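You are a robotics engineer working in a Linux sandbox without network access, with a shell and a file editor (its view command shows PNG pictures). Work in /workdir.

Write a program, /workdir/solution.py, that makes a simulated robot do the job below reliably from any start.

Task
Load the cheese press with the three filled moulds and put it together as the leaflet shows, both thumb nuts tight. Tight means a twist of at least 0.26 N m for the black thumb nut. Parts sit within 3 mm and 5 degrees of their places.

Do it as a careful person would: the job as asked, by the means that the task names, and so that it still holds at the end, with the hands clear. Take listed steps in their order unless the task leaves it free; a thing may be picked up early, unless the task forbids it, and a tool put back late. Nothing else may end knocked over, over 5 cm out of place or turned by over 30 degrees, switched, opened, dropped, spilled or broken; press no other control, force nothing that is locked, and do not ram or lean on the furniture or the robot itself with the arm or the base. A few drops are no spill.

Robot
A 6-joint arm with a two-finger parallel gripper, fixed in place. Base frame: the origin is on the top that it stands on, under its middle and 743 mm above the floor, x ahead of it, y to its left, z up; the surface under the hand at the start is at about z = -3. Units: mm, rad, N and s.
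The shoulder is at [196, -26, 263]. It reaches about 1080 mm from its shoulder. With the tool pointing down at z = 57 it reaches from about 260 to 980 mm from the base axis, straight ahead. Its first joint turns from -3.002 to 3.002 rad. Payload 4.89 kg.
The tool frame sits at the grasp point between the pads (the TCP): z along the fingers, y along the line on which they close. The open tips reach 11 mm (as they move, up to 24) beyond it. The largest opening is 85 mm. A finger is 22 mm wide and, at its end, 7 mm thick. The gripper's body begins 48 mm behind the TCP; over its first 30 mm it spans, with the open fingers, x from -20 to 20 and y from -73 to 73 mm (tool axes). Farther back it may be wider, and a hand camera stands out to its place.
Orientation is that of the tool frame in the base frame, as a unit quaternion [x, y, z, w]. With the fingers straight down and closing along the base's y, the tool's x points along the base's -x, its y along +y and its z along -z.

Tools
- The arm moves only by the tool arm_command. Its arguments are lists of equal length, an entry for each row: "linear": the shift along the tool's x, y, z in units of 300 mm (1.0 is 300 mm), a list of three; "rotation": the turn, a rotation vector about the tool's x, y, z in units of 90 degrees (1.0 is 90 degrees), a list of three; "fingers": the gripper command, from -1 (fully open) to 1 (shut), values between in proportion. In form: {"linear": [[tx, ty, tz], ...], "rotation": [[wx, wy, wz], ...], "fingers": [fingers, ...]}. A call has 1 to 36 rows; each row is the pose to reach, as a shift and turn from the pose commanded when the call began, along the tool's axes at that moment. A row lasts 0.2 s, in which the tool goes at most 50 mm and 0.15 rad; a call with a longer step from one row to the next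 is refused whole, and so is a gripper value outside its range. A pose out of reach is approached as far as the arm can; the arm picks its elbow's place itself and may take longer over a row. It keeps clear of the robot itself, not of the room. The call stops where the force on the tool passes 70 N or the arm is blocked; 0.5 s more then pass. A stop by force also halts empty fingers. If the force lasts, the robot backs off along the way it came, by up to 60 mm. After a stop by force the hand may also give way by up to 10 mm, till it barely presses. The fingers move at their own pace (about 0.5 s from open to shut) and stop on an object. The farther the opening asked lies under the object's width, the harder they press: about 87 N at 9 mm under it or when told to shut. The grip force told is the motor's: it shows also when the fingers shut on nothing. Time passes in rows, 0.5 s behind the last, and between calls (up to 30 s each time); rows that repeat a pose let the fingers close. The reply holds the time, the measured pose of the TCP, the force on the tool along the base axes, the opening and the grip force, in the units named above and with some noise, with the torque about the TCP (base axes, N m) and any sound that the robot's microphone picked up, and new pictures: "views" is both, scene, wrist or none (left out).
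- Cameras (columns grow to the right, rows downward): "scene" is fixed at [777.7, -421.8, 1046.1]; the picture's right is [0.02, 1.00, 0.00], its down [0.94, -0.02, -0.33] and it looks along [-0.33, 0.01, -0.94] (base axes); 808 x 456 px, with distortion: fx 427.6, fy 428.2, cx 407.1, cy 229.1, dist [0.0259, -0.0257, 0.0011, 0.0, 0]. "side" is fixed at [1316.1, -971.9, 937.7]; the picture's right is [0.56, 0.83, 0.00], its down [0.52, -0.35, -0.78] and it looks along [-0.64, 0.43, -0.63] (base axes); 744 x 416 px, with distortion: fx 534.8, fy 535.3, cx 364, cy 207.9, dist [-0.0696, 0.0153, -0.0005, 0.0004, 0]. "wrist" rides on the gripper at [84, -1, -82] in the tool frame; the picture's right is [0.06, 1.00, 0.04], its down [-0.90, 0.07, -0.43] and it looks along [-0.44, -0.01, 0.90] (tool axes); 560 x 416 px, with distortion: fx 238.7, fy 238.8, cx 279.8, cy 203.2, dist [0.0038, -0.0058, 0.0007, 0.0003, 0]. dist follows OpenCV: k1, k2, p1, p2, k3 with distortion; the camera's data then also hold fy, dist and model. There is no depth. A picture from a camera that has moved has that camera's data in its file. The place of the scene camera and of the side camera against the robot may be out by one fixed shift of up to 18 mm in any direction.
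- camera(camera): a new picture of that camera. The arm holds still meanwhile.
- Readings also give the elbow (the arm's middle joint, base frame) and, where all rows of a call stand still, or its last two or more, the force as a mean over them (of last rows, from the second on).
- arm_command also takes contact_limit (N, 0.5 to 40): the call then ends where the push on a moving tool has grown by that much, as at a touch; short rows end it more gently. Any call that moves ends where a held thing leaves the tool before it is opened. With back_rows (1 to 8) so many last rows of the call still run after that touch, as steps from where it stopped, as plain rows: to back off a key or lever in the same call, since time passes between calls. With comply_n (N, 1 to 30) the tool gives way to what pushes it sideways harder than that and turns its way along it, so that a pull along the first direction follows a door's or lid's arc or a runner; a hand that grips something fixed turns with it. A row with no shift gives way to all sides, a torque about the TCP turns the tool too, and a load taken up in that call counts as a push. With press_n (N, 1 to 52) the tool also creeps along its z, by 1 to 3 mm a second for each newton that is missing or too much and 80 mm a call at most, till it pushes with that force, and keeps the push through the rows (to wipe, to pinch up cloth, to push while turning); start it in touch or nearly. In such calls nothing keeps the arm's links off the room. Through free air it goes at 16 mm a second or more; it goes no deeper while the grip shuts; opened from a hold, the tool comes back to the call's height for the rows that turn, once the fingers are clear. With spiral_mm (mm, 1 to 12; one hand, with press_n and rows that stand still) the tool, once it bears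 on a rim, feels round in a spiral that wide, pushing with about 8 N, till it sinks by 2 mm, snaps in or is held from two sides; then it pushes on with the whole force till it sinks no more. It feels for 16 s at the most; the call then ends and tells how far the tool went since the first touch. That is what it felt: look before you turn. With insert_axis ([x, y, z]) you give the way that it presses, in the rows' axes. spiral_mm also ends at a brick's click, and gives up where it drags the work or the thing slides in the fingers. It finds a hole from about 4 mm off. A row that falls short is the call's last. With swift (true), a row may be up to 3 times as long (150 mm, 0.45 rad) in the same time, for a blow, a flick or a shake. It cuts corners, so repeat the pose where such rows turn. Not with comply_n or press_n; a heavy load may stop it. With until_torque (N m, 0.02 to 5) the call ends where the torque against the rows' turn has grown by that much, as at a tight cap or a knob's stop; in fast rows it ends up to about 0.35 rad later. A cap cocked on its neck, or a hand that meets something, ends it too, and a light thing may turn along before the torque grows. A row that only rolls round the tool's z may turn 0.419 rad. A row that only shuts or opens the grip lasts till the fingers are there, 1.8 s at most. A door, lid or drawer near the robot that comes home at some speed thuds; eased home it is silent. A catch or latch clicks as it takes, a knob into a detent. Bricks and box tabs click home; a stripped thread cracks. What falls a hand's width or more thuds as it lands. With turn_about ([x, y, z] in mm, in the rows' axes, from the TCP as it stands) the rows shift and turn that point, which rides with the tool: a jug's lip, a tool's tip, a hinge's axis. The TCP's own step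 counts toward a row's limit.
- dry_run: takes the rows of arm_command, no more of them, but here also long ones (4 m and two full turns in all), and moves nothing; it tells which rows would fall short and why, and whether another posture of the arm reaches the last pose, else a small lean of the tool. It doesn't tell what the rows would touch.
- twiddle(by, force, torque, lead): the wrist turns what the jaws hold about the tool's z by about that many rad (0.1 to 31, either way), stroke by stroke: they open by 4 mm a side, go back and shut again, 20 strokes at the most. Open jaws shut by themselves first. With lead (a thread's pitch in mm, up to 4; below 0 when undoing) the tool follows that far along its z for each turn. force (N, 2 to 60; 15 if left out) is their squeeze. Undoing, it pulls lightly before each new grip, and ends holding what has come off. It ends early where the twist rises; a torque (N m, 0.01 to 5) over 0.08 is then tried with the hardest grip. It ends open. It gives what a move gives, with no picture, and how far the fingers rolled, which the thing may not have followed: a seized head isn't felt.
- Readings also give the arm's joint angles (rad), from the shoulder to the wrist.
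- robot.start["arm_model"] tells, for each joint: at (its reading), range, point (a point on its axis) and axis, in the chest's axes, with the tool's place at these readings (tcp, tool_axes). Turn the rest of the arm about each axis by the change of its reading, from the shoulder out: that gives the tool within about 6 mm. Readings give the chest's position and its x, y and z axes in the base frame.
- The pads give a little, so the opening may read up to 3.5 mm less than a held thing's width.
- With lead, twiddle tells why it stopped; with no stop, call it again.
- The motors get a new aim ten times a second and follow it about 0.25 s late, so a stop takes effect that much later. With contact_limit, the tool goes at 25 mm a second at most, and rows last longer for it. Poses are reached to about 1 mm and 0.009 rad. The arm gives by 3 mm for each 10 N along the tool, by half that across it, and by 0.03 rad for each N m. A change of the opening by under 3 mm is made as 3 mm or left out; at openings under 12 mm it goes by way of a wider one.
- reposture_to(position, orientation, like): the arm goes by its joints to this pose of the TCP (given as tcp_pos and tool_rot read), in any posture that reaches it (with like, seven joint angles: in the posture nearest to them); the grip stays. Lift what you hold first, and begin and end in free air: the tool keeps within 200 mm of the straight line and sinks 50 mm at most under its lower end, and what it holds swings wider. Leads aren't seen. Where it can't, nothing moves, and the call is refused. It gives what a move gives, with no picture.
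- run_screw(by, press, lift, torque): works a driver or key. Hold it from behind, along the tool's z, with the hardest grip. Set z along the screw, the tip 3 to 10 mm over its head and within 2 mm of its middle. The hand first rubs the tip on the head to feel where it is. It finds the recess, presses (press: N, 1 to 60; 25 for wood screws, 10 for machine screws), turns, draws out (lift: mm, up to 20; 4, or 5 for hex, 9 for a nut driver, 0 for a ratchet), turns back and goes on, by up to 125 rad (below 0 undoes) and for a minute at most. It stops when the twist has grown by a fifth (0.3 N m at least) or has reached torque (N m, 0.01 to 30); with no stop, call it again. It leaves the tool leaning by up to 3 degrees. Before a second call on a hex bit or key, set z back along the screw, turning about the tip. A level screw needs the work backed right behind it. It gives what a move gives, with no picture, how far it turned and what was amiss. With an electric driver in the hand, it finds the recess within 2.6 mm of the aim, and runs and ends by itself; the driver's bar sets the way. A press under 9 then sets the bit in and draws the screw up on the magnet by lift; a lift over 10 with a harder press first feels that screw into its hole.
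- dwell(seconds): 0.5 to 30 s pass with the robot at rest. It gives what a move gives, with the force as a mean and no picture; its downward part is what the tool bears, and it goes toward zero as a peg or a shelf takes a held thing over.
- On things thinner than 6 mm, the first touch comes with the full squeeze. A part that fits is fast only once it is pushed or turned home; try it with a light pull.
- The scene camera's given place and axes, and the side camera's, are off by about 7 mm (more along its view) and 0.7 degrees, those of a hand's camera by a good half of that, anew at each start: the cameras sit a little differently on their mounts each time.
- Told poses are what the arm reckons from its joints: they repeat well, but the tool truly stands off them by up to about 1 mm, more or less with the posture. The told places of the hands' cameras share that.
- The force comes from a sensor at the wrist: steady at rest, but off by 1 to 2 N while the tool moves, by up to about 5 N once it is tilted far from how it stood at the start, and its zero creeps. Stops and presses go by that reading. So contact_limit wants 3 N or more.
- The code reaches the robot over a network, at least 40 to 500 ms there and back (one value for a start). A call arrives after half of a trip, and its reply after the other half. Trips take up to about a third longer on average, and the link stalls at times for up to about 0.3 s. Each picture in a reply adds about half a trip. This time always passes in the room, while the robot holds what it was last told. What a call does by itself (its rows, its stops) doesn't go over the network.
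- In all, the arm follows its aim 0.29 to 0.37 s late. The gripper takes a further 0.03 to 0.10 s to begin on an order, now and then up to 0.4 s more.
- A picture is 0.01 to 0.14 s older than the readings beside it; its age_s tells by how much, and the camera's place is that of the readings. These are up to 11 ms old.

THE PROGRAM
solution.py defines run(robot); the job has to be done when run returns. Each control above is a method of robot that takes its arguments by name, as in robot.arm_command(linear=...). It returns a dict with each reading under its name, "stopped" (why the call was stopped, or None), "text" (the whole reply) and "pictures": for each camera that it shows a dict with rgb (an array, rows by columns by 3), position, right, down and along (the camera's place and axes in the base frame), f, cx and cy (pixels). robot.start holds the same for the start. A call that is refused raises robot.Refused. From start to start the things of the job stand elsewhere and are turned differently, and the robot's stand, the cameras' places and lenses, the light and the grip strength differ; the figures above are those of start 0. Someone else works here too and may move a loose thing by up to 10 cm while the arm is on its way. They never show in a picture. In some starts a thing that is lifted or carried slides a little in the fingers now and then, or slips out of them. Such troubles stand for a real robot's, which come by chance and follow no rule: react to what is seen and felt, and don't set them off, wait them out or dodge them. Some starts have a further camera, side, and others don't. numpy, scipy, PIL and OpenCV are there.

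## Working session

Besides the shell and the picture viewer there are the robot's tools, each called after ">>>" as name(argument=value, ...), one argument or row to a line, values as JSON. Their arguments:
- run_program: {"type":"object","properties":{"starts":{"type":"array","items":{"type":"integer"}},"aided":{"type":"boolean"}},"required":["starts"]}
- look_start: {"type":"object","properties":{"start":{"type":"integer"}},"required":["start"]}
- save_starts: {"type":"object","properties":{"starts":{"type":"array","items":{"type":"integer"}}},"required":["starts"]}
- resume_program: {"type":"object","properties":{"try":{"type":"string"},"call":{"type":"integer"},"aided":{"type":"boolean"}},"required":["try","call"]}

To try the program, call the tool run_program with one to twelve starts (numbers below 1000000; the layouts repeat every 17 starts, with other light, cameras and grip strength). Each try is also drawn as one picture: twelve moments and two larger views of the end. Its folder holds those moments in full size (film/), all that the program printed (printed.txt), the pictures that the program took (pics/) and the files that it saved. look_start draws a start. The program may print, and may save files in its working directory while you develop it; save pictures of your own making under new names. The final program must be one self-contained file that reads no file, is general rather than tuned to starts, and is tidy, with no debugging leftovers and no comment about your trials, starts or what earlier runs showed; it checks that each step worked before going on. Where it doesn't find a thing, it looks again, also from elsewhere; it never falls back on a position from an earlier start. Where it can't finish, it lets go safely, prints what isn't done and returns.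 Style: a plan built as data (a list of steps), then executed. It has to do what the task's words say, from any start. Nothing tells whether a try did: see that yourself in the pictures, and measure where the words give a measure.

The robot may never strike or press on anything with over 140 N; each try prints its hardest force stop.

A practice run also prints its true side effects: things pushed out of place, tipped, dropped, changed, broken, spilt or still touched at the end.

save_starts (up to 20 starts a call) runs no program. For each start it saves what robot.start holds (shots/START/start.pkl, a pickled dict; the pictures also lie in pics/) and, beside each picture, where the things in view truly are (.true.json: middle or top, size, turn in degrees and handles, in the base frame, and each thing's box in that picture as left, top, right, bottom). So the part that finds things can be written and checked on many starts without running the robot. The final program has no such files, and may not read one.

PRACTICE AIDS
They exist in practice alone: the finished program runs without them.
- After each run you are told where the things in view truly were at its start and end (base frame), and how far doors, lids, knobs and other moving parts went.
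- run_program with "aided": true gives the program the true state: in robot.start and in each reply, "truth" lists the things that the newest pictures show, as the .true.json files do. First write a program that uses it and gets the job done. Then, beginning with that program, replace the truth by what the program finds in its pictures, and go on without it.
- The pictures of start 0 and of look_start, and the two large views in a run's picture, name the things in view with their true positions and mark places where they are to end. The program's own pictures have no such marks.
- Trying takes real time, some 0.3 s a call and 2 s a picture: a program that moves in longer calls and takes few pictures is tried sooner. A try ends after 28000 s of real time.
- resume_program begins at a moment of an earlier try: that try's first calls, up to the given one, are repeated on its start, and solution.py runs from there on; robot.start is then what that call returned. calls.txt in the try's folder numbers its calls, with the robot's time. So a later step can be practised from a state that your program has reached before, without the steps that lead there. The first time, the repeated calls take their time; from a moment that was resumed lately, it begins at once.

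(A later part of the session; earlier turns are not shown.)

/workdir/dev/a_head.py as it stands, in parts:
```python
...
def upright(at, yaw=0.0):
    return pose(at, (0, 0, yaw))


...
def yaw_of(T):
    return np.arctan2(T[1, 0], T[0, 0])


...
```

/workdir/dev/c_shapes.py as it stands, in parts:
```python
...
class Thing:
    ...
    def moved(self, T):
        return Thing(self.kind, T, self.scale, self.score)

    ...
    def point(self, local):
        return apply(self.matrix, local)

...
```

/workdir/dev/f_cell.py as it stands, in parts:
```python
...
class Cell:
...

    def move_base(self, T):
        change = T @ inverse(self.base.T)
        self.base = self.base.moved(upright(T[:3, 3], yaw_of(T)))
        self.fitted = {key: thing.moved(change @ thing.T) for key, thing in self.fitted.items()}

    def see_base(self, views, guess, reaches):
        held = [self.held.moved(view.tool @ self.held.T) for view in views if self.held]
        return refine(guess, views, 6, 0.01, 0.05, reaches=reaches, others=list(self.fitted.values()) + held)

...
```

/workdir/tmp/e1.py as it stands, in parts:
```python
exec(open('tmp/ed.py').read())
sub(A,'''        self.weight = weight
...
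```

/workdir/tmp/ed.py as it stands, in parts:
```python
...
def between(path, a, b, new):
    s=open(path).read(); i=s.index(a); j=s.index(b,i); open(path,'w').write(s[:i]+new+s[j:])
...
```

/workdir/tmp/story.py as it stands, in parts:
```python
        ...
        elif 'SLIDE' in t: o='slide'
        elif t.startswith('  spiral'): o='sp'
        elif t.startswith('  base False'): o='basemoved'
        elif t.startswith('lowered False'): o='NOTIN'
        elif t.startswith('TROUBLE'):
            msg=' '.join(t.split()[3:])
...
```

```bash
cd /workdir && python3 - <<'E'
exec(open('tmp/ed.py').read())
between(F,"    def move_base(self, T):","    def see_base",'''    def move_base(self, T):
        self.base = self.base.moved(upright(T[:3, 3], yaw_of(T)))
        for (kind, x), thing in self.fitted.items():
            self.fitted[kind, x] = thing.moved(upright(np.r_[self.base.point((x, 0, 0))[:2], thing.at[2]], yaw_of(T)))

''')
s=open('tmp/story.py').read()
s=s.replace("""        elif t.startswith('  spiral'): o='sp'
        elif t.startswith('  base False'): o='basemoved'
        elif t.startswith('lowered False'): o='NOTIN'
""","""        elif t.startswith('refind'): o='refind'+('=' if ' True ' in t else '!')
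        elif t.startswith('toppled'): o='toppled'
        elif t.startswith('thread False'): o='nothread'
        elif t.startswith('lowered') and abs(float(t.split()[1]))>2.5: o='low'+t.split()[1]
""")
open('tmp/story.py','w').write(s)
E
./build.sh && cat dev/c_shapes.py dev/d_see.py dev/e_find.py
```

```text
# --------------------------------------------------------------------------------------- shapes

class Box:
    def __init__(self, x, y, z):
        self.low, self.high = np.sort(np.array([x, y, z], float), axis=1).T

    def edges(self, spacing):
        for k in range(3):
            count = max(2, int((self.high[k] - self.low[k]) / spacing))
            share = (np.arange(count) + 1) / (count + 1)
            i, j = (k + 1) % 3, (k + 2) % 3
            for a, b in itertools.product((self.low, self.high), repeat=2):
                points = np.empty((count, 3))
                points[:, i], points[:, j] = a[i], b[j]
                points[:, k] = self.low[k] + share * (self.high[k] - self.low[k])
                yield points, np.tile(np.eye(3)[k], (count, 1))

    def outline(self, eye, spacing):
        return ()

    def hides(self, eye, points):
        way = points - eye + 1e-9
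        a, b = (self.low + 0.05 - eye) / way, (self.high - 0.05 - eye) / way
        enter, leave = np.minimum(a, b).max(-1), np.maximum(a, b).min(-1)
        return (enter < leave) & (enter < 1) & (leave > 0)

    def distance(self, points):
        out = np.maximum(self.low - points, points - self.high)
        return norm(np.maximum(out, 0)) + np.minimum(out.max(-1), 0)

    def skin(self, spacing):
        axes = [np.linspace(a, b, 2 + int((b - a) / spacing)) for a, b in zip(self.low, self.high)]
        points = np.stack(np.meshgrid(*axes), -1).reshape(-1, 3)
        return points[self.distance(points) > -1e-6]


class Ring:
    """The rim of a hole or a recess."""

    def __init__(self, radius, z, x=0.0):
        self.radius, self.z, self.middle = radius, np.atleast_1d(z), np.array([x, 0.0, 0.0])

    def edges(self, spacing):
        count = max(20, int(2 * np.pi * self.radius / spacing))
        angle = np.arange(count) * 2 * np.pi / count
        for z in self.z:
            yield self.middle + z * UP + self.radius * heading(angle), heading(angle + np.pi / 2)

    def outline(self, eye, spacing):
        return ()

    def hides(self, eye, points):
        return np.zeros(len(points), bool)

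    def skin(self, spacing):
        return np.zeros((0, 3))


class Drum(Ring):
    """A cylinder along z."""

    def widest(self, angle):
        return angle

    def outline(self, eye, spacing):
        x, y = (eye - self.middle)[:2]
        if np.hypot(x, y) > 1.1 * self.radius:
            z = np.linspace(*self.z, 4 + int(np.ptp(self.z) / spacing))[1:-1]
            for sign in (-1, 1):
                angle = self.widest(np.arctan2(y, x) + sign * np.arccos(self.radius / np.hypot(x, y)))
                yield self.middle + self.radius * heading(angle) + z[:, None] * UP, np.tile(UP, (len(z), 1))

    def hides(self, eye, points, inset=0.05):
        start, way = eye - self.middle, points - eye + 1e-9
        a, b = (way[:, :2] ** 2).sum(1), way[:, :2] @ start[:2]
        root = np.sqrt(np.maximum(b * b - a * (start[:2] @ start[:2] - (self.radius - inset) ** 2), 0))
        low, high = (self.z[0] + 0.05 - eye[2]) / way[:, 2], (self.z[1] - 0.05 - eye[2]) / way[:, 2]
        enter = np.maximum((-b - root) / a, np.minimum(low, high))
        leave = np.minimum((-b + root) / a, np.maximum(low, high))
        return (enter < leave) & (enter < 1) & (leave > 0)

    def skin(self, spacing):
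        count = 4 * int(np.ceil(1.6 * self.radius / spacing + 0.5))
        ring = self.middle + self.radius * heading(np.arange(count) * 2 * np.pi / count)
        return np.vstack([ring + z * UP for z in np.linspace(*self.z, 2 + int(np.ptp(self.z) / spacing))])


class Star(Drum):
    """A knob with eight lobes, one of them on x."""

    def __init__(self, radius, flats, z):
        super().__init__(radius, z)
        self.depth = radius - flats

    def edges(self, spacing):
        angle = (np.arange(64) + 0.5) * np.pi / 32
        rim = (self.radius - self.depth * np.abs(np.sin(4 * angle)))[:, None] * heading(angle)
        for z in self.z:
            yield rim + z * UP, unit(np.roll(rim, -1, 0) - np.roll(rim, 1, 0))

    def widest(self, angle):
        return angle - wrap(angle, np.pi / 4)

    def hides(self, eye, points):
        return super().hides(eye, points, self.depth + 0.05)


class Shape:
    """A thing at scale 1, made of simple solids."""

    def __init__(self, name, solids, spacing):
        self.name, self.solids, self.spacing = name, solids, spacing
        self.lines = [line for solid in solids for line in solid.edges(spacing)]
        self.skin = np.vstack([solid.skin(2 * spacing) for solid in solids])
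        self.bounds = Box(*zip(self.skin.min(0), self.skin.max(0)))
        self.length, self.width, self.height = self.bounds.high - self.bounds.low

    def hides(self, eye, points):
        return np.any([solid.hides(eye, points) for solid in self.solids], 0)

    def edges(self, eye):
        """Points, directions and line numbers of the edges that can be seen from the eye."""
        lines = self.lines + [line for solid in self.solids for line in solid.outline(eye, self.spacing)]
        points, along = (np.vstack(column) for column in zip(*lines))
        number = np.repeat(np.arange(len(lines)), [len(line[0]) for line in lines])
        seen = ~self.hides(eye, points)
        return points[seen], along[seen], number[seen]

    def contour(self, eye):
        """Points on the shape's contour as seen from the eye, and the outward direction at each."""
        points, along, _ = self.edges(eye)
        out = np.cross(along, unit(points - eye))
        left, right = (self.hides(eye, 2 * (points + 2.2 * sign * unit(out)) - eye) for sign in SIGNS)
        return points[left != right], np.where(left[:, None], out, -out)[left != right]


def slab(length, width, z, x=0.0, y=0.0):
    return Box((x - length / 2, x + length / 2), (y - width / 2, y + width / 2), z)


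def ramp(x, zero, one):
    return np.clip((x - zero) / (one - zero), 0, 1)


class Kind(Shape):
    """A kind of part.

    colour, side_colour: how well tones (red, blue, light) suit its top and its other faces; period: the
    turn after which it looks the same (0: round); grip: its width between the pads; tips: the height on
    it that the finger tips go down to; squeeze: how far under its width the fingers are sent; halo: the
    radius at which its colour has to be gone. For a part that has fallen, rests: the tilts (degrees) at
    which it can lie; rights: the tilt from which it still drops upright; holds: widths and heights to
    take it by.
    """

    def __init__(self, name, solids, spacing, colour, side_colour=None, period=0.0, grip=0.0, tips=0.0, squeeze=0.0,
                 halo=0.0, rests=(0,), rights=0, holds=()):
        super().__init__(name, solids, spacing)
        self.colour, self.side_colour, self.period = colour, side_colour or colour, period
        self.grip, self.tips, self.squeeze, self.halo = grip, tips, squeeze, halo
        self.rests, self.rights, self.holds = rests, rights, holds
        self.long = period == np.pi
        self.face = solids[0].high[2] if self.long else self.height


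def green(red, blue, light):
    return ramp(np.maximum(red, blue), -0.02, -0.1) * ramp(light, 20, 35)


def white(red, blue, light):
    return ramp(np.hypot(red, blue), 0.22, 0.12) * ramp(light, 70, 120)


def pale(red, blue, light):
    return ramp(np.hypot(red, blue), 0.45, 0.3) * ramp(light, 45, 75)


def cream(red, blue, light):
    return ramp(blue, -0.04, -0.12) * ramp(abs(red - 0.06), 0.2, 0.11)


def bluish(red, blue, light):
    return ramp(blue - red, 0.15, 0.32) * ramp(blue, 0.03, 0.1)


def brown(red, blue, light):
    return ramp(red, 0.1, 0.28) * ramp(blue, -0.03, -0.12)


def reddish(red, blue, light):
    return np.maximum(ramp((red + 0.8 * blue) * np.sqrt(light), 2.6, 4.4) * ramp(red, 0.2, 0.35), ramp(red, 0.45, 0.65))


def grey(red, blue, light):
    return ramp(np.hypot(red, blue), 0.3, 0.16) * ramp(light, 20, 40)


def black(red, blue, light):
    return ramp(np.hypot(red, blue), 0.4, 0.22) * 1.2 * np.log(270 / (light + 10))


PLATE, POST_X, POST_TOP, PITCH = 10.0, 122.0, 164.0, 68.0
SIGNS = (-1, 1)
POSTS = [(POST_X * a, 0, 0) for a in SIGNS]
BASE = Kind("press base",
            [slab(290, 110, (0, PLATE))]
            + [slab(22, 5, (PLATE, 15.3), 75.6 * a, 33.7 * b) for a in SIGNS for b in SIGNS]
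            + [slab(5, 39.5, (PLATE, 15.3), 105.8 * a) for a in SIGNS]
            + [Drum(3.75, (16, POST_TOP), POST_X * a) for a in SIGNS], 3.5, green, period=np.pi)
BLOCK = Kind("drip block", [slab(204.3, 60.3, (0, 18))] + [Ring(25.55, 18, PITCH * k) for k in (-1, 0, 1)], 3.0, white,
             period=np.pi, grip=60, tips=4, squeeze=7)
MOULD = Kind("mould", [Drum(25, (0, 60)), Ring(22, 60)], 2.5, cream, pale,
             grip=50, tips=30, squeeze=4, rests=(0, 90, 180), rights=15, holds=[(50, 34)])
FOLLOWER = Kind("follower", [Drum(21, (0, 10)), Drum(10.9, (10, 38))], 2.0, bluish,
                grip=22, tips=24, squeeze=6, rests=(0, 110, 180), rights=25, holds=[(22, 27), (42, 5)])
WOOD = Kind("wooden bar", [slab(274, 29.8, (0, 16))] + [Ring(4.75, 16, POST_X * a) for a in SIGNS], 3.0, brown,
            period=np.pi, grip=30, tips=2, squeeze=10)
SPRING = Kind("spring", [Drum(9.4, (0, 32)), Ring(4.6, 32)], 1.6, reddish,
              grip=19, tips=15, squeeze=5, halo=22, rests=(0, 90), rights=10, holds=[(19, 18)])
STEEL = Kind("steel bar", [slab(274, 22.1, (0, 6))] + [Ring(4.9, 6, POST_X * a) for a in SIGNS], 3.0, grey,
             period=np.pi, grip=22, tips=-3, squeeze=10)
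NUT = Kind("thumb nut", [Drum(8, (0, 13.5)), Ring(4.2, 0), Star(18.8, 17.25, (13.5, 24.5))], 1.6, black, period=np.pi / 4,
           grip=35, tips=13, squeeze=5, halo=27, rests=(0, 53, 90, 180), rights=10, holds=[(35, 19), (16, 3)])
LEAFLET = Shape("leaflet", [Box((-200, 200), (2, 289), (-0.2, 0.1)), Box((11, 182), (15, 79), (0.1, 0.3))], 6.0)
LEAFLET_SLOPE = np.radians(61.5)


class Thing:
    """A shape with its pose and scale."""

    def __init__(self, kind, T, scale, score=0.0):
        self.kind, self.T, self.scale, self.score = kind, T, scale, score
        self.at = T[:3, 3]
        self.matrix = T @ np.diag([scale, scale, scale, 1.0])
        self.middle = self.point(kind.height / 2 * UP)

    def moved(self, T):
        return Thing(self.kind, T, self.scale, self.score)

    def turned(self, turn):
        """Turned about its middle; the turn is given in its own axes."""
        middle = self.kind.height / 2 * self.scale * UP
        return self.moved(self.T @ pose(middle, turn) @ pose(-middle))

    def settled(self):
        """Without a tilt that is within the error of measuring it."""
        yaw, pitch, roll = Rotation.from_matrix(self.T[:3, :3]).as_euler("ZYX")
        if self.kind.long:
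            spare = wrap(roll, np.pi / 2)
            pitch, roll = pitch * (abs(pitch) > 0.025), roll - spare * (abs(spare) < 0.2)
        elif tilt_of(self.T) < 0.06:
            pitch = roll = 0.0
        top = self.kind.face * self.scale * UP
        return self.moved(pose(apply(self.T, top), Rotation.from_euler("ZYX", (yaw, pitch, roll)).as_rotvec()) @ pose(-top))

    def lowest(self):
        return self.point(self.kind.skin)[:, 2].min()

    def point(self, local):
        return apply(self.matrix, local)

    def local(self, points):
        return apply(np.linalg.inv(self.matrix), points)

    def hides(self, eye, points):
        return self.kind.hides(self.local(eye), self.local(points))


# --------------------------------------------------------------------------------------- seeing

def hand_boxes(opening):
    """The fingers, their links, the gripper's body and the camera, in the tool frame."""
    half = opening / 2
    tip = finger_reach(opening)
    sizes = [(11, half, half + 7.5, 20, 0), (11, half, half + 14, 38, 20), (19, max(half - 14, 0), half + 31, 62, 38)]
    return [Box((-x, x), (sign * inner, sign * outer), (tip - back, tip - front))
            for x, inner, outer, back, front in sizes for sign in SIGNS] + [
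        Box((-20, 20), (-55 - 0.43 * half, 55 + 0.43 * half), (-100, tip - 62)),
        Box((-55, 40), (-42, 42), (-150, -78)), Box((40, 104), (-20, 20), (-125, -72))]


def finger_reach(opening):
    """How far the finger tips stand beyond the TCP."""
    return np.sqrt(57.0 ** 2 - (opening / 2 - 6) ** 2) - 33.3


class View:
    """A picture and the place it was taken from."""

    def __init__(self, picture, opening=None):
        self.rgb = cv2.GaussianBlur(picture["rgb"].astype(np.float32), (0, 0), 0.7)
        self.told = np.eye(4)
        self.told[:3] = np.transpose([picture[key] for key in ("right", "down", "along", "position")])
        self.told = pose(self.told[:3, 3], turn_of(self.told))
        self.T = self.told
        self.tool = None
        self.opening = opening
        self.focal = np.array([picture["f"], picture.get("fy", picture["f"])])
        self.centre = np.array([picture["cx"], picture["cy"]])
        self.dist = np.array(picture.get("dist", np.zeros(5)), float)
        self.cast = np.zeros(2)

    def tones(self):
        """Red and blue against green, free of the camera's colour cast, and the brightness."""
        log = np.log(self.rgb + 8)
        return log[..., 0] - log[..., 1] - self.cast[0], log[..., 2] - log[..., 1] - self.cast[1], self.rgb.mean(-1)

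    def colour_cast(self, around):
        """The commonest tone around a point, which is that of the steel table."""
        points = grid(around, 330, 6).reshape(-1, 3)
        tones = self.sample(self.project(points), np.dstack(self.tones()).astype(np.float32))[self.shows(points)]
        tones = tones[(tones[:, 2] > 45) & (tones[:, 2] < 235), :2] + self.cast
        cast = np.zeros(2)
        for width in (0.15, 0.1, 0.06, 0.04, 0.04):
            weight = np.exp(-0.5 * (norm(tones - cast) / width) ** 2)
            cast = weight @ tones / (weight.sum() + 1e-9)
        return cast

    def pixels(self, local):
        """Where points, given in the camera's frame, show."""
        xy = np.clip(local[..., :2] / np.maximum(local[..., 2:], 1e-3), -1.7, 1.7)
        x, y = xy[..., 0], xy[..., 1]
        k1, k2, p1, p2, k3 = self.dist
        r2 = x * x + y * y
        gain = 1 + r2 * (k1 + r2 * (k2 + r2 * k3))
        bent = np.stack([x * gain + 2 * p1 * x * y + p2 * (r2 + 2 * x * x),
                         y * gain + p1 * (r2 + 2 * y * y) + 2 * p2 * x * y], -1)
        corner = 1.15 * norm(self.centre / self.focal)
        return np.where(r2[..., None] < corner ** 2, bent, xy * 2) * self.focal + self.centre

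    def project(self, points):
        return self.pixels(apply(inverse(self.T), points))

    def rays(self, pixels):
        plain = (np.array(pixels, float).reshape(-1, 1, 2) - self.centre) / self.focal
        xy = cv2.undistortPoints(plain, np.eye(3), self.dist)[:, 0]
        return np.c_[xy, np.ones(len(xy))] @ self.T[:3, :3].T

    def middle(self):
        """Where the camera's axis meets the level of the robot's foot."""
        return self.T[:3, 3] - self.T[:3, 2] * self.T[2, 3] / self.T[2, 2]
< truncated lines 343-432 >
...self.matches])
        self.amount = share.sum()
        self.support = (weight * np.exp(-(self.error / 1.2) ** 2)).sum() / max(self.amount, 8)


def grid(middle, radius, step):
    ticks = np.arange(-int(radius / step), int(radius / step) + 1) * step
    return np.stack(np.meshgrid(ticks, ticks, [0.0]), -1)[:, :, 0] + middle


def best_of(things):
    return max(things, key=lambda thing: thing.score, default=None)


def face_pattern(kind):
    """The edges of a part's top face with angles and weights, and spots to weigh its colour at."""
    groups = {}
    for points, along in kind.lines:
        if np.all(np.abs(points[:, 2] - kind.face) < 0.01):
            way = int(abs(along[0, 0])) if np.ptp(along, axis=0).max() < 0.01 else "round"
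            groups.setdefault(way, []).append(np.c_[points[:, :2], np.arctan2(along[:, 1], along[:, 0])])
    groups = {way: np.vstack(lines) for way, lines in groups.items()}
    weight = np.concatenate([np.full(len(rows), (0.5 if way == 0 else 1) / len(rows)) for way, rows in groups.items()])
    edges = np.vstack(list(groups.values()))
    half = edges[:, :2].max(0) * ((0.9, 0.7) if kind.long else 0.55)
    inside = np.stack(np.meshgrid(np.linspace(-1, 1, 25 if kind.long else 5), np.linspace(-1, 1, 5)), -1) * half
    spots = inside.reshape(-1, 2)
    shares = np.full(len(spots), 1 / len(spots))
    if kind.halo:
        spots = np.vstack([spots, kind.halo * heading(np.arange(24) * np.pi / 12)[:, :2]])
        shares = np.r_[shares, np.full(24, -1 / 24)]
    return edges[:, :2], edges[:, 2], weight / weight.sum(), spots, shares


def search(view, kind, scale, around, radius, count=1, blind=()):
    """The likeliest places, best first, of a part that stands upright on the level of `around`."""
    top = np.asarray(around, float) + kind.face * scale * UP
    step = np.clip((view.T[2, 3] - top[2]) / view.focal[0], 1.8 if kind.long else 1.2, 2.2 if kind.long else 1.8)
    step *= 2 if kind is BASE else 1
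    points = grid(top, radius + max(0.55 * kind.length, kind.halo) * scale, step)
    flat, size = points.reshape(-1, 3), points.shape[:2]
    seen = view.shows(flat)
    for thing in blind:
        seen[seen] = ~thing.hides(view.T[:3, 3], flat[seen])
    seen = seen.reshape(size).astype(np.float32)
    pixels = view.project(points)
    plan = view.sample(pixels)
    gx, gy = (cv2.Sobel(plan, -1, *order, scale=0.125) for order in ((1, 0), (0, 1)))
    gain = seen / ((gx * gx + gy * gy).sum(-1) + 6.0 ** 2)
    bends = [cv2.GaussianBlur(part.sum(-1) * gain, (0, 0), 0.7) for part in (gy * gy - gx * gx, -2 * gx * gy)]
    tint = view.sample(pixels, kind.colour(*view.tones()).astype(np.float32)) * seen
    edges, angles, weight, inside, shares = face_pattern(kind)
    half = int(max(norm(edges).max(), kind.halo) * scale / step) + 2

    def gather(image, spots, values, yaw):
        kernel = np.zeros((2 * half + 1,) * 2, np.float32)
        cells = np.rint(spots @ upright((0, 0, 0), yaw)[:2, :2].T * scale / step).astype(int) + half
        np.add.at(kernel, (cells[:, 1], cells[:, 0]), values)
        return cv2.filter2D(image, -1, kernel, borderType=cv2.BORDER_CONSTANT)

    best, best_yaw = np.zeros(size, np.float32), np.zeros(size)
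    for yaw in np.linspace(0, kind.period, 1 + int(kind.period * half / 2.2), endpoint=False):
        score = (gather(bends[0], edges, weight * np.cos(2 * (angles + yaw)), yaw)
                 + gather(bends[1], edges, weight * np.sin(2 * (angles + yaw)), yaw))
        score = np.maximum(score, 0) * np.minimum(1.25 * gather(tint, inside, shares, yaw), 1)
        best_yaw[score > best] = yaw
        best = np.maximum(best, score)
    best[norm(points - top) > radius] = 0
    found = []
    while len(found) < count and best.max() > 0.1:
        cell = np.unravel_index(best.argmax(), size)
        found.append(Thing(kind, upright(points[cell] - kind.face * scale * UP, best_yaw[cell]), scale, best[cell]))
        best[norm(points - points[cell]) < 0.8 * kind.width * scale] = 0
    return found


def refine(thing, views, slack=6.0, depth=8.0, turn=0.1, tilt=0.0, reaches=(6, 4, 3, 2, 2), others=()):
    """The thing, moved to where its edges show; its score is the share of them that was found."""
    pivot = thing.point((0, 0, thing.kind.face))

    def trial(x):
        return thing.moved(pose(pivot + x[:3], thing.T[:3, :3] @ x[3:]) @ pose(-pivot) @ thing.T)

    spread = (slack, slack, depth, tilt, tilt, turn if thing.kind.period else 0)
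    fit = Fit(thing.kind, views, lambda x, view: inverse(view.T) @ trial(x).matrix, spread, reaches, others)
    result = trial(fit.x)
    result.score = fit.support
    return result


def attitudes(kind, scale, middle, tilts, step=20):
    """The part around its middle, tipped by each of the tilts (degrees) toward all sides."""
    for tilt in np.radians(tilts):
        for yaw in np.linspace(0, 2 * np.pi, 1 + int(359 * np.sin(tilt) / step), endpoint=False):
            yield Thing(kind, upright(middle, yaw) @ pose(turn=(tilt, 0, 0)) @ pose(-kind.height / 2 * scale * UP), scale)


class Likeness:
    """Tells how much a view looks like a round part in some attitude, to within about 3 mm."""

    def __init__(self, view, kind, near):
        self.view = view
        blur = max(1.3 * view.focal[0] / norm(near - view.T[:3, 3]), 0.6)
        smooth = cv2.GaussianBlur(view.rgb, (0, 0), blur - 0.3)
        gx, gy = (cv2.Sobel(smooth, -1, *order, scale=0.2 * blur) for order in ((1, 0), (0, 1)))
        gain = 1 / ((gx * gx + gy * gy).sum(-1) + 6.0 ** 2)
        maps = [(gx * gx - gy * gy).sum(-1) * gain, 2 * (gx * gy).sum(-1) * gain, kind.side_colour(*view.tones())]
        self.maps = cv2.GaussianBlur(np.dstack(maps).astype(np.float32), (0, 0), blur)

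    def __call__(self, thing, middles):
        view, eye = self.view, self.view.T[:3, 3]
        points, out = thing.kind.contour(thing.local(eye))
        length = np.cumsum(norm(out))
        pick = np.searchsorted(length, np.linspace(0, length[-1], 36, endpoint=False))
        edge, inside, outside = (view.project(thing.point(points[pick] + by * unit(out[pick]))) for by in (0, -3.5, 4))
        angle = 2 * np.arctan2(*(outside - edge).T[::-1])
        offsets = np.float32(np.vstack([edge, inside[::3], outside[::3]]) - view.project(thing.middle))
        nearer = np.float32((thing.middle - eye) @ view.T[:3, 2] / ((middles - eye) @ view.T[:3, 2]))
        values = view.sample(np.float32(view.project(middles))[:, None] + nearer[:, None, None] * offsets, self.maps)
        edges = (values[:, :36, 0] @ np.cos(angle) + values[:, :36, 1] @ np.sin(angle)) / 36
        tint = values[:, 36:48, 2].mean(1) - bool(thing.kind.halo) * values[:, 48:, 2].mean(1)
        return np.maximum(edges, 0) * np.clip(1.6 * tint, 0, 1)


def search_fallen(view, kind, scale, around, radius, count, blind=()):
    """The likeliest places, best first, of a round part that lies in any way on the level of `around`."""
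    level = around + min(kind.height, kind.width) / 2 * scale * UP
    likeness = Likeness(view, kind, level)
    half = 3 * int(0.04 * (view.T[2, 3] - level[2]))
    found = []
    for tile in grid(level, radius + half, 2 * half).reshape(-1, 3):
        points = grid(tile, half, 3).reshape(-1, 3)
        points = points[(norm(points - level) < radius) & view.shows(points, 15)]
        for thing in blind:
            points = points[~thing.hides(view.T[:3, 3], points)]
        if len(points):
            points = points[view.sample(view.project(points), likeness.maps)[:, 2] > 0.3]
        for thing in attitudes(kind, scale, points.mean(0), kind.rests) if len(points) else ():
            scores = likeness(thing, points)
            found.append(Thing(kind, shifted(thing.T, points[scores.argmax()] - thing.middle), scale, scores.max()))
    best = []
    for thing in sorted(found, key=lambda thing: -thing.score):
        if len(best) < count and thing.score > 0.12 and all(norm(thing.middle - other.middle) > 35 for other in best):
            best.append(thing)
    return best


def search_long(view, kind, scale, *where):
    """Like search, but also for a bar that stands on its edge."""
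    found = search(view, kind, scale, *where)
    if kind is not BLOCK:
        on_edge = Kind(kind.name, [slab(kind.length, kind.height, (0, kind.width))], kind.spacing, kind.colour, period=np.pi)
        roll = pose(np.array([0, kind.height, kind.width]) / 2 * scale, (np.pi / 2, 0, 0))
        found += [Thing(kind, thing.T @ roll, scale, thing.score) for thing in search(view, on_edge, scale, *where)]
    return found


def right_way_round(thing, view):
    """From -1 to 1: whether a mould's drain holes, or a nut's thread, show at the end where they belong."""
    eye = thing.local(view.T[:3, 3])

    def shade(points):
        return np.log(view.sample(view.project(thing.point(points)))[..., 2] + 8)

    if thing.kind is MOULD:
        wall = 25 * heading(np.arctan2(eye[1], eye[0]) + np.linspace(-0.7, 0.7, 30)) + np.arange(12)[:, None, None] * UP
        foot, mouth = (np.abs(np.diff(shade(wall + z * UP), 2)).mean() + 1e-4 for z in (7, 42))
        return np.clip(np.log(foot / mouth), -1, 1)
    if thing.kind is NUT:
        rim, hole = (np.median(shade(radius * heading(np.arange(24) * np.pi / 12))) for radius in (6, 2.5))
        return ramp(-unit(eye)[2], 0.35, 0.6) * np.clip(4 * (rim - hole) - 1, -1, 1)
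    return 0.0


def measure_round(guess, views, others, floor):
    """The pose of a round part that lies in any way near the guess."""
    kind = guess.kind
    likenesses = [Likeness(view, kind, guess.middle) for view in views]

    def slide(thing, shifts):
        scores = np.mean([likeness(thing, thing.middle + shifts) for likeness in likenesses], 0)
        scores *= ramp(thing.lowest() + shifts[:, 2] - floor, -10, -4)
        return Thing(kind, shifted(thing.T, shifts[scores.argmax()]), thing.scale, scores.max())

    wide = np.array(list(itertools.product(range(-27, 28, 3), range(-27, 28, 3), range(-20, 25, 4))))
    fine = np.array(list(itertools.product(np.arange(-3, 4) * 1.5, repeat=3)))
    found = [slide(thing, wide) for thing in attitudes(kind, guess.scale, guess.middle, range(0, max(kind.rests) + 1, 30))]
    fits = []
    for thing in sorted(found, key=lambda thing: -thing.score)[:8]:
        for step in (0.2, 0.2, 0.1):
            thing = best_of(slide(thing.turned((x, y, 0)), fine) for x, y in itertools.product((-step, 0, step), repeat=2))
        fits.append(best_of(refine(thing.turned((0, 0, spin)), views, 3, 3, 0.2, 0.2, (reach, 4, 3, 3, 2, 2), others)
                            for spin in np.unique(kind.period * np.arange(3) / 3) for reach in (3, 7)))
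    if kind in (MOULD, NUT):
        widest, best = max(kind.solids, key=lambda solid: solid.radius), best_of(fits)
        reverse = best.moved(best.T @ pose(sum(widest.z) * best.scale * UP, (np.pi, 0, 0)))
        fits.append(refine(reverse, views, 3, 3, 0.2, 0.2, (3, 2, 2), others))
    for fit in fits:
        fit.score = (fit.score + slide(fit, fine).score) / 2 + 0.15 * np.mean([right_way_round(fit, view) for view in views])
    return best_of(fits)


def measure_long(guess, views, others, floor):
    """The pose of a long part that may lie aslant near the guess."""
    kind = guess.kind
    tints = [kind.colour(*view.tones()).astype(np.float32) for view in views]

    def weighed(thing):
        spine = thing.middle + np.linspace(-0.45, 0.45, 25)[:, None] * kind.length * thing.matrix[:3, 0]
        shares = []
        for view, tint in zip(views, tints):
            seen = view.shows(spine) & ~np.any([other.hides(view.T[:3, 3], spine) for other in others], 0)
            shares.append(view.sample(view.project(spine), tint)[seen].sum() / max(seen.sum(), 10))
        thing.score *= ramp(max(shares), 0, 0.7) * ramp(thing.lowest() - floor, -10, -4)
        return thing

    rolls = (0, -0.5, 0.5) if kind is WOOD else (0,)
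    starts = [guess.moved(shifted(guess.T, rise * UP)).turned(pitch * np.cross(UP, guess.T[:3, 0]) @ guess.T[:3, :3])
              .turned((roll, 0, 0)) for rise in (0, -10, 10) for pitch in (0, -0.1, 0.1) for roll in rolls]
    best = best_of(weighed(refine(start, views, 8, 8, 0.1, 0.12, (12, 9, 6, 4, 3, 2), others)) for start in starts)
    starts = [best.moved(best.T @ pose((slide, 0, 0))).turned((roll, 0, 0)) for slide in (0, -8, 8) for roll in (0, -0.2, 0.2)]
    return best_of(weighed(refine(start, views, 6, 3, 0.05, 0.12, others=others)) for start in starts)


def find_leaflet(views, base):
    """The leaflet on its stand, found by the dark panel at its lower right."""
    panel = LEAFLET.solids[1]
    middle = (panel.low + panel.high) / 2
    slope = pose(turn=(LEAFLET_SLOPE, 0, 0))
    level = base.at[2] + apply(slope, middle)[2]
    corners = np.array([[x, y, 0] for x, y in itertools.product(*zip(panel.low[:2], panel.high[:2]))])
    guesses = []
    for view in views:
        red, blue, light = view.tones()
        dark = (light < 0.55 * ndimage.maximum_filter(light, 25)) & (red < 0.0) & (red + blue < -0.12)
        dark = cv2.morphologyEx(dark.astype(np.uint8), cv2.MORPH_CLOSE, np.ones((5, 5)))
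        for contour in cv2.findContours(dark, cv2.RETR_EXTERNAL, cv2.CHAIN_APPROX_SIMPLE)[0]:
            hull = cv2.convexHull(contour).astype(np.float32)
            area = cv2.contourArea(hull)
            if area < 400:
                continue
            moments = cv2.moments(hull)
            ray = view.rays([moments["m10"] / moments["m00"], moments["m01"] / moments["m00"]])[0]
            spot = view.T[:3, 3] + ray * (level - view.T[2, 3]) / min(ray[2], -1e-3)
            if not 130 < norm(spot - base.at) < 800:
                continue
            for yaw in np.radians(np.arange(0, 360, 3)):
                T = upright((0, 0, 0), yaw) @ slope
                T = shifted(T, spot - apply(T, middle))
                if (view.T[:3, 3] - spot) @ T[:3, 2] > 0:
                    quad = cv2.convexHull(view.project(apply(T, corners)).astype(np.float32))
                    common = cv2.intersectConvexConvex(hull, quad)[0]
                    guesses.append((common / max(area + cv2.contourArea(quad) - common, area), T))
    tried, best = [], None
    for overlap, T in sorted(guesses, key=lambda guess: -guess[0]):
        if overlap < 0.5 or len(tried) == 6:
            break
        if any(np.abs(T - other)[:3, 3].max() < 10 for other in tried):
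            continue
        tried.append(T)

        def trial(x, T=T):
            spot = apply(T, middle) * (1, 1, 0)
            return Thing(LEAFLET, upright(spot + (x[0], x[1], 0), x[2]) @ pose(-spot) @ T, 1 + x[3])

        fit = Fit(LEAFLET, views, lambda x, view: inverse(view.T) @ trial(x).matrix, (15, 15, 0.1, 0.04),
                  (12, 9, 7, 5, 4, 3))
        if fit.support > (best.score if best else 0.3):
            best = trial(fit.x)
            best.score = fit.support
    return best
```

>>> run_program(
  starts=[14,16,17,18,25,30,32,21],
)

```text
start 14: the program ran to its end; ended at 913 s after 434 calls; force stops 0; side effects: none; picture: runs/020_start14/film.png
truly, at the start (base frame, mm): cheese press base middle [534.0, -418.0, 72.0], turned 9.0 degrees; filled cheese mould middle [493.0, -829.0, 27.0], turned -102.0 degrees; blue follower middle [692.0, -812.0, 13.0], turned 6.0 degrees; filled cheese mould middle [486.0, -759.0, 27.0], turned -65.0 degrees; blue follower middle [577.0, -777.0, 17.0], turned -90.0 degrees; filled cheese mould middle [452.0, -687.0, 27.0], turned -4.0 degrees; blue follower middle [536.0, -656.0, 17.0], turned 5.0 degrees; wooden press bar middle [522.0, -145.0, 19.0], turned -170.0 degrees; steel top bar middle [502.0, -93.0, 15.0], turned -175.0 degrees; white drip block middle [530.0, -207.0, 11.0], turned -173.0 degrees; red spring middle [377.0, 9.0, 10.0], turned -19.0 degrees; red spring middle [462.0, -51.0, 17.0], turned 91.0 degrees; black thumb nut middle [547.0, -4.0, 15.0], turned 46.0 degrees; black thumb nut middle [638.0, 33.0, 7.0], turned -98.0 degrees; cheese press leaflet middle [217.0, -467.0, 123.0], turned 85.0 degrees
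truly, at the end (base frame, mm): cheese press base middle [534.0, -418.0, 72.0], turned 9.0 degrees; filled cheese mould middle [596.0, -409.0, 40.0], turned -73.0 degrees; blue follower middle [597.0, -409.0, 70.0], turned 35.0 degrees; filled cheese mould middle [471.0, -429.0, 40.0], turned 125.0 degrees; blue follower middle [471.0, -429.0, 70.0], turned 99.0 degrees; filled cheese mould middle [534.0, -418.0, 40.0], turned -6.0 degrees; blue follower middle [535.0, -419.0, 70.0], turned 14.0 degrees; wooden press bar middle [534.0, -419.0, 95.0], turned -171.0 degrees; steel top bar middle [534.0, -418.0, 135.0], turned -171.0 degrees; white drip block middle [534.0, -419.0, 13.0], turned -171.0 degrees; red spring middle [423.0, -436.0, 117.0], turned 21.0 degrees; red spring middle [645.0, -400.0, 117.0], turned 50.0 degrees; black thumb nut middle [547.0, -4.0, 15.0], turned 46.0 degrees; black thumb nut middle [638.0, 33.0, 7.0], turned -98.0 degrees; press parts board middle [505.0, -128.0, 5.0], turned 99.0 degrees
Stopped: no thumb nut was found. Not done: mount thumb nut, mount thumb nut, level thumb nut, tighten thumb nut, tighten thumb nut, tighten thumb nut, tighten thumb nut, stand back.

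start 16: the program ran to its end; ended at 1219 s after 486 calls; force stops 0; side effects: none; picture: runs/020_start16/film.png
truly, at the start (base frame, mm): cheese press base middle [534.0, -373.0, 82.0], turned -93.0 degrees; filled cheese mould middle [531.0, -755.0, 32.0], turned 32.0 degrees; blue follower middle [687.0, -749.0, 16.0], turned -80.0 degrees; filled cheese mould middle [693.0, -616.0, 28.0], turned 165.0 degrees; blue follower middle [609.0, -669.0, 20.0], turned 142.0 degrees; filled cheese mould middle [511.0, -623.0, 32.0], turned -5.0 degrees; blue follower middle [585.0, -587.0, 20.0], turned 9.0 degrees; wooden press bar middle [602.0, -70.0, 23.0], turned -1.0 degrees; steel top bar middle [589.0, 3.0, 18.0], turned -179.0 degrees; white drip block middle [583.0, -145.0, 14.0], turned -2.0 degrees; red spring middle [412.0, -141.0, 13.0], turned -60.0 degrees; red spring middle [553.0, 79.0, 21.0], turned -12.0 degrees; black thumb nut middle [606.0, 65.0, 18.0], turned -11.0 degrees; black thumb nut middle [706.0, 78.0, 18.0], turned -82.0 degrees; cheese press leaflet middle [278.0, -435.0, 119.0], turned 86.0 degrees
truly, at the end (base frame, mm): cheese press base middle [534.0, -373.0, 82.0], turned -93.0 degrees; filled cheese mould middle [538.0, -303.0, 46.0], turned -70.0 degrees; blue follower middle [538.0, -302.0, 81.0], turned -3.0 degrees; filled cheese mould middle [531.0, -443.0, 46.0], turned 142.0 degrees; blue follower middle [534.0, -372.0, 81.0], turned 149.0 degrees; filled cheese mould middle [534.0, -373.0, 46.0], turned 12.0 degrees; blue follower middle [532.0, -443.0, 81.0], turned 146.0 degrees; wooden press bar middle [534.0, -373.0, 109.0], turned 87.0 degrees; steel top bar middle [534.0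, -372.0, 153.0], turned -93.0 degrees; white drip block middle [534.0, -373.0, 16.0], turned -93.0 degrees; red spring middle [541.0, -246.0, 134.0], turned -63.0 degrees; red spring middle [527.0, -500.0, 134.0], turned -155.0 degrees; black thumb nut middle [606.0, 65.0, 18.0], turned -11.0 degrees; black thumb nut middle [706.0, 78.0, 18.0], turned -82.0 degrees; cheese press leaflet middle [278.0, -435.0, 119.0], turned 86.0 degrees; press parts board middle [590.0, -42.0, 7.0], turned 93.0 degrees
Stopped: no thumb nut was found. Not done: mount thumb nut, mount thumb nut, level thumb nut, tighten thumb nut, tighten thumb nut, tighten thumb nut, tighten thumb nut, stand back.

start 17: the program ran to its end; ended at 751 s after 378 calls; force stops 0; side effects: none; picture: runs/020_start17/film.png
truly, at the start (base frame, mm): cheese press base middle [534.0, -468.0, 74.0], turned -167.0 degrees; filled cheese mould middle [458.0, -822.0, 29.0], turned -68.0 degrees; blue follower middle [531.0, -853.0, 19.0], turned 170.0 degrees; filled cheese mould middle [484.0, -746.0, 29.0], turned 70.0 degrees; blue follower middle [551.0, -782.0, 19.0], turned -124.0 degrees; filled cheese mould middle [488.0, -662.0, 29.0], turned 152.0 degrees; blue follower middle [561.0, -666.0, 19.0], turned 115.0 degrees; wooden press bar middle [585.0, -199.0, 21.0], turned 0.0 degrees; steel top bar middle [594.0, -133.0, 16.0], turned -179.0 degrees; white drip block middle [595.0, -262.0, 13.0], turned -4.0 degrees; red spring middle [443.0, 48.0, 12.0], turned 72.0 degrees; red spring middle [523.0, -62.0, 19.0], turned 76.0 degrees; black thumb nut middle [612.0, -6.0, 9.0], turned 19.0 degrees; black thumb nut middle [676.0, -89.0, 16.0], turned 25.0 degrees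; cheese press leaflet middle [221.0, -453.0, 124.0], turned 100.0 degrees; steel curd tray middle [515.0, -743.0, 3.0], turned 81.0 degrees
truly, at the end (base frame, mm): cheese press base middle [534.0, -468.0, 74.0], turned -167.0 degrees; filled cheese mould middle [595.0, -455.0, 42.0], turned -60.0 degrees; blue follower middle [596.0, -455.0, 72.0], turned -177.0 degrees; filled cheese mould middle [472.0, -482.0, 42.0], turned -148.0 degrees; blue follower middle [472.0, -483.0, 72.0], turned 59.0 degrees; filled cheese mould middle [533.0, -468.0, 42.0], turned -172.0 degrees; blue follower middle [534.0, -469.0, 72.0], turned 118.0 degrees; wooden press bar middle [534.0, -468.0, 98.0], turned 13.0 degrees; steel top bar middle [533.0, -469.0, 138.0], turned -167.0 degrees; white drip block middle [534.0, -468.0, 15.0], turned 13.0 degrees; red spring middle [644.0, -443.0, 120.0], turned 4.0 degrees; red spring middle [422.0, -493.0, 120.0], turned 139.0 degrees; black thumb nut middle [612.0, -6.0, 9.0], turned 19.0 degrees; black thumb nut middle [676.0, -89.0, 16.0], turned 25.0 degrees; cheese press leaflet middle [221.0, -453.0, 124.0], turned 100.0 degrees; steel curd tray middle [515.0, -743.0, 3.0], turned 81.0 degrees
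Stopped: no thumb nut was found. Not done: mount thumb nut, mount thumb nut, level thumb nut, tighten thumb nut, tighten thumb nut, tighten thumb nut, tighten thumb nut, stand back.

start 18: the program ran to its end; ended at 866 s after 382 calls; force stops 0; side effects: none; picture: runs/020_start18/film.png
truly, at the start (base frame, mm): cheese press base middle [641.0, -163.0, 72.0], turned 149.0 degrees; filled cheese mould middle [331.0, -360.0, 25.0], turned 162.0 degrees; blue follower middle [468.0, -496.0, 10.0], turned 139.0 degrees; filled cheese mould middle [477.0, -244.0, 25.0], turned 107.0 degrees; blue follower middle [422.0, -361.0, 14.0], turned 165.0 degrees; filled cheese mould middle [403.0, -269.0, 25.0], turned -89.0 degrees; blue follower middle [588.0, -368.0, 10.0], turned 82.0 degrees; wooden press bar middle [844.0, 103.0, 17.0], turned -46.0 degrees; steel top bar middle [892.0, 123.0, 12.0], turned 132.0 degrees; white drip block middle [777.0, 52.0, 8.0], turned -55.0 degrees; red spring middle [914.0, 288.0, 7.0], turned 115.0 degrees; red spring middle [933.0, 184.0, 15.0], turned 155.0 degrees; black thumb nut middle [948.0, 129.0, 12.0], turned 109.0 degrees; black thumb nut middle [1008.0, 103.0, 12.0], turned -19.0 degrees; cheese press leaflet middle [391.0, 49.0, 123.0], turned 37.0 degrees; steel curd tray middle [429.0, -304.0, -2.0], turned 60.0 degrees
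truly, at the end (base frame, mm): cheese press base middle [641.0, -163.0, 72.0], turned 149.0 degrees; filled cheese mould middle [698.0, -197.0, 38.0], turned 70.0 degrees; blue follower middle [698.0, -197.0, 71.0], turned -82.0 degrees; filled cheese mould middle [584.0, -128.0, 38.0], turned -54.0 degrees; blue follower middle [585.0, -129.0, 71.0], turned 94.0 degrees; filled cheese mould middle [641.0, -163.0, 38.0], turned -80.0 degrees; blue follower middle [641.0, -163.0, 71.0], turned 101.0 degrees; wooden press bar middle [642.0, -163.0, 97.0], turned -31.0 degrees; steel top bar middle [640.0, -162.0, 139.0], turned 149.0 degrees; white drip block middle [641.0, -163.0, 10.0], turned -31.0 degrees; red spring middle [540.0, -101.0, 121.0], turned 72.0 degrees; red spring middle [744.0, -225.0, 121.0], turned 35.0 degrees; black thumb nut middle [948.0, 129.0, 12.0], turned 109.0 degrees; black thumb nut middle [1008.0, 103.0, 12.0], turned -19.0 degrees; press parts board middle [861.0, 99.0, 2.0], turned 38.0 degrees
Stopped: no thumb nut was found. Not done: mount thumb nut, mount thumb nut, level thumb nut, tighten thumb nut, tighten thumb nut, tighten thumb nut, tighten thumb nut, stand back.

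start 25: the program ran to its end; ended at 1146 s after 517 calls; force stops 0; side effects: none; picture: runs/020_start25/film.png
truly, at the start (base frame, mm): cheese press base middle [565.0, -439.0, 73.0], turned -175.0 degrees; filled cheese mould middle [537.0, -755.0, 28.0], turned -123.0 degrees; blue follower middle [611.0, -755.0, 18.0], turned 33.0 degrees; filled cheese mould middle [733.0, -744.0, 24.0], turned -130.0 degrees; blue follower middle [712.0, -546.0, 14.0], turned -107.0 degrees; filled cheese mould middle [529.0, -593.0, 28.0], turned 55.0 degrees; blue follower middle [602.0, -586.0, 18.0], turned -80.0 degrees; wooden press bar middle [526.0, -114.0, 20.0], turned -9.0 degrees; steel top bar middle [541.0, -49.0, 16.0], turned 171.0 degrees; white drip block middle [583.0, -202.0, 12.0], turned -179.0 degrees; red spring middle [427.0, 84.0, 11.0], turned 12.0 degrees; red spring middle [488.0, 10.0, 19.0], turned -60.0 degrees; black thumb nut middle [571.0, -2.0, 16.0], turned 122.0 degrees; black thumb nut middle [622.0, 19.0, 16.0], turned -75.0 degrees; press parts board middle [538.0, -88.0, 6.0], turned 89.0 degrees
truly, at the end (base frame, mm): cheese press base middle [565.0, -439.0, 73.0], turned -175.0 degrees; filled cheese mould middle [566.0, -439.0, 41.0], turned -131.0 degrees; blue follower middle [628.0, -433.0, 72.0], turned 157.0 degrees; filled cheese mould middle [628.0, -433.0, 41.0], turned -95.0 degrees; blue follower middle [503.0, -444.0, 72.0], turned 28.0 degrees; filled cheese mould middle [503.0, -444.0, 41.0], turned 59.0 degrees; blue follower middle [566.0, -439.0, 72.0], turned -75.0 degrees; wooden press bar middle [565.0, -439.0, 97.0], turned 5.0 degrees; steel top bar middle [565.0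, -439.0, 137.0], turned -175.0 degrees; white drip block middle [565.0, -438.0, 14.0], turned -175.0 degrees; red spring middle [451.0, -448.0, 120.0], turned -46.0 degrees; red spring middle [679.0, -430.0, 120.0], turned -83.0 degrees; black thumb nut middle [571.0, -2.0, 16.0], turned 122.0 degrees; black thumb nut middle [622.0, 19.0, 16.0], turned -75.0 degrees; steel curd tray middle [580.0, -682.0, 2.0], turned 100.0 degrees; press parts board middle [538.0, -88.0, 6.0], turned 89.0 degrees
Stopped: no thumb nut was found. Not done: mount thumb nut, mount thumb nut, level thumb nut, tighten thumb nut, tighten thumb nut, tighten thumb nut, tighten thumb nut, stand back.

start 30: the program ran to its end; ended at 985 s after 432 calls; force stops 0; side effects: none; picture: runs/020_start30/film.png
truly, at the start (base frame, mm): cheese press base middle [605.0, -356.0, 81.0], turned -32.0 degrees; filled cheese mould middle [611.0, -721.0, 28.0], turned -116.0 degrees; blue follower middle [682.0, -679.0, 16.0], turned 149.0 degrees; filled cheese mould middle [642.0, -617.0, 28.0], turned -47.0 degrees; blue follower middle [735.0, -547.0, 12.0], turned -63.0 degrees; filled cheese mould middle [556.0, -574.0, 28.0], turned -26.0 degrees; blue follower middle [617.0, -549.0, 16.0], turned -96.0 degrees; wooden press bar middle [584.0, -73.0, 20.0], turned -8.0 degrees; steel top bar middle [590.0, -21.0, 14.0], turned 176.0 degrees; white drip block middle [589.0, -169.0, 10.0], turned 0.0 degrees; red spring middle [483.0, 62.0, 18.0], turned 27.0 degrees; red spring middle [528.0, 37.0, 18.0], turned -163.0 degrees; black thumb nut middle [637.0, 49.0, 14.0], turned 38.0 degrees; black thumb nut middle [720.0, 35.0, 14.0], turned 122.0 degrees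; cheese press leaflet middle [295.0, -435.0, 118.0], turned 105.0 degrees; steel curd tray middle [625.0, -631.0, -2.0], turned 114.0 degrees
truly, at the end (base frame, mm): cheese press base middle [604.0, -357.0, 81.0], turned -33.0 degrees; filled cheese mould middle [666.0, -398.0, 44.0], turned 61.0 degrees; blue follower middle [543.0, -318.0, 79.0], turned 71.0 degrees; filled cheese mould middle [604.0, -357.0, 44.0], turned -40.0 degrees; blue follower middle [604.0, -358.0, 79.0], turned -56.0 degrees; filled cheese mould middle [544.0, -318.0, 44.0], turned -129.0 degrees; blue follower middle [666.0, -398.0, 79.0], turned 11.0 degrees; wooden press bar middle [604.0, -357.0, 108.0], turned -33.0 degrees; steel top bar middle [604.0, -356.0, 155.0], turned 147.0 degrees; white drip block middle [605.0, -358.0, 12.0], turned -33.0 degrees; red spring middle [495.0, -286.0, 134.0], turned 85.0 degrees; red spring middle [716.0, -428.0, 134.0], turned -106.0 degrees; black thumb nut middle [638.0, 49.0, 14.0], turned 38.0 degrees; black thumb nut middle [720.0, 35.0, 14.0], turned 122.0 degrees; steel curd tray middle [626.0, -631.0, -2.0], turned 114.0 degrees
Stopped: no thumb nut was found. Not done: mount thumb nut, mount thumb nut, level thumb nut, tighten thumb nut, tighten thumb nut, tighten thumb nut, tighten thumb nut, stand back.

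start 32: the program ran to its end; ended at 1191 s after 527 calls; force stops 0; side effects: none; picture: runs/020_start32/film.png
truly, at the start (base frame, mm): cheese press base middle [538.0, -329.0, 79.0], turned -167.0 degrees; filled cheese mould middle [436.0, -711.0, 33.0], turned 1.0 degrees; blue follower middle [532.0, -682.0, 22.0], turned 46.0 degrees; filled cheese mould middle [497.0, -594.0, 33.0], turned -120.0 degrees; blue follower middle [669.0, -619.0, 18.0], turned -41.0 degrees; filled cheese mould middle [529.0, -535.0, 33.0], turned -126.0 degrees; blue follower middle [663.0, -538.0, 18.0], turned -24.0 degrees; wooden press bar middle [522.0, -58.0, 25.0], turned -7.0 degrees; steel top bar middle [522.0, 8.0, 20.0], turned -2.0 degrees; white drip block middle [508.0, -168.0, 15.0], turned -5.0 degrees; red spring middle [398.0, 57.0, 23.0], turned 119.0 degrees; red spring middle [654.0, 122.0, 15.0], turned -85.0 degrees; black thumb nut middle [584.0, 68.0, 20.0], turned -135.0 degrees; black thumb nut middle [633.0, 83.0, 20.0], turned -100.0 degrees; press parts board middle [523.0, -27.0, 10.0], turned 92.0 degrees
truly, at the end (base frame, mm): cheese press base middle [538.0, -329.0, 79.0], turned -167.0 degrees; filled cheese mould middle [602.0, -315.0, 46.0], turned 156.0 degrees; blue follower middle [538.0, -330.0, 78.0], turned 64.0 degrees; filled cheese mould middle [475.0, -344.0, 46.0], turned -87.0 degrees; blue follower middle [602.0, -315.0, 78.0], turned -29.0 degrees; filled cheese mould middle [538.0, -330.0, 46.0], turned -103.0 degrees; blue follower middle [475.0, -344.0, 78.0], turned -21.0 degrees; wooden press bar middle [539.0, -329.0, 104.0], turned 13.0 degrees; steel top bar middle [538.0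, -330.0, 145.0], turned 13.0 degrees; white drip block middle [539.0, -329.0, 18.0], turned -167.0 degrees; red spring middle [652.0, -303.0, 127.0], turned 82.0 degrees; red spring middle [425.0, -356.0, 127.0], turned -42.0 degrees; black thumb nut middle [584.0, 68.0, 20.0], turned -135.0 degrees; black thumb nut middle [633.0, 83.0, 20.0], turned -100.0 degrees; press parts board middle [523.0, -27.0, 10.0], turned 92.0 degrees
Stopped: no thumb nut was found. Not done: mount thumb nut, mount thumb nut, level thumb nut, tighten thumb nut, tighten thumb nut, tighten thumb nut, tighten thumb nut, stand back.

start 21: the program ran to its end; ended at 1150 s after 476 calls; force stops 0; side effects: none; picture: runs/020_start21/film.png
truly, at the start (base frame, mm): cheese press base middle [571.0, -294.0, 83.0], turned -159.0 degrees; filled cheese mould middle [543.0, -711.0, 34.0], turned 2.0 degrees; blue follower middle [615.0, -684.0, 23.0], turned 104.0 degrees; filled cheese mould middle [536.0, -628.0, 34.0], turned -77.0 degrees; blue follower middle [612.0, -545.0, 23.0], turned -76.0 degrees; filled cheese mould middle [533.0, -529.0, 34.0], turned 59.0 degrees; blue follower middle [728.0, -597.0, 19.0], turned 131.0 degrees; wooden press bar middle [539.0, -61.0, 26.0], turned 11.0 degrees; steel top bar middle [537.0, 3.0, 21.0], turned 8.0 degrees; white drip block middle [557.0, -138.0, 17.0], turned 9.0 degrees; red spring middle [378.0, -116.0, 16.0], turned -179.0 degrees; red spring middle [501.0, 38.0, 24.0], turned -28.0 degrees; black thumb nut middle [532.0, 115.0, 13.0], turned -150.0 degrees; black thumb nut middle [615.0, 105.0, 21.0], turned 25.0 degrees; press parts board middle [543.0, -40.0, 10.0], turned 99.0 degrees
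truly, at the end (base frame, mm): cheese press base middle [571.0, -294.0, 83.0], turned -159.0 degrees; filled cheese mould middle [507.0, -319.0, 48.0], turned -97.0 degrees; blue follower middle [635.0, -269.0, 81.0], turned 126.0 degrees; filled cheese mould middle [634.0, -269.0, 48.0], turned 43.0 degrees; blue follower middle [571.0, -294.0, 81.0], turned -64.0 degrees; filled cheese mould middle [571.0, -295.0, 48.0], turned 71.0 degrees; blue follower middle [508.0, -319.0, 81.0], turned 143.0 degrees; wooden press bar middle [572.0, -294.0, 109.0], turned 21.0 degrees; steel top bar middle [570.0, -294.0, 152.0], turned 22.0 degrees; white drip block middle [571.0, -294.0, 19.0], turned 21.0 degrees; red spring middle [685.0, -249.0, 133.0], turned 123.0 degrees; red spring middle [457.0, -338.0, 133.0], turned 12.0 degrees; black thumb nut middle [532.0, 115.0, 13.0], turned -150.0 degrees; black thumb nut middle [615.0, 105.0, 21.0], turned 25.0 degrees; press parts board middle [543.0, -40.0, 10.0], turned 99.0 degrees
Stopped: no thumb nut was found. Not done: mount thumb nut, mount thumb nut, level thumb nut, tighten thumb nut, tighten thumb nut, tighten thumb nut, tighten thumb nut, stand back.
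```

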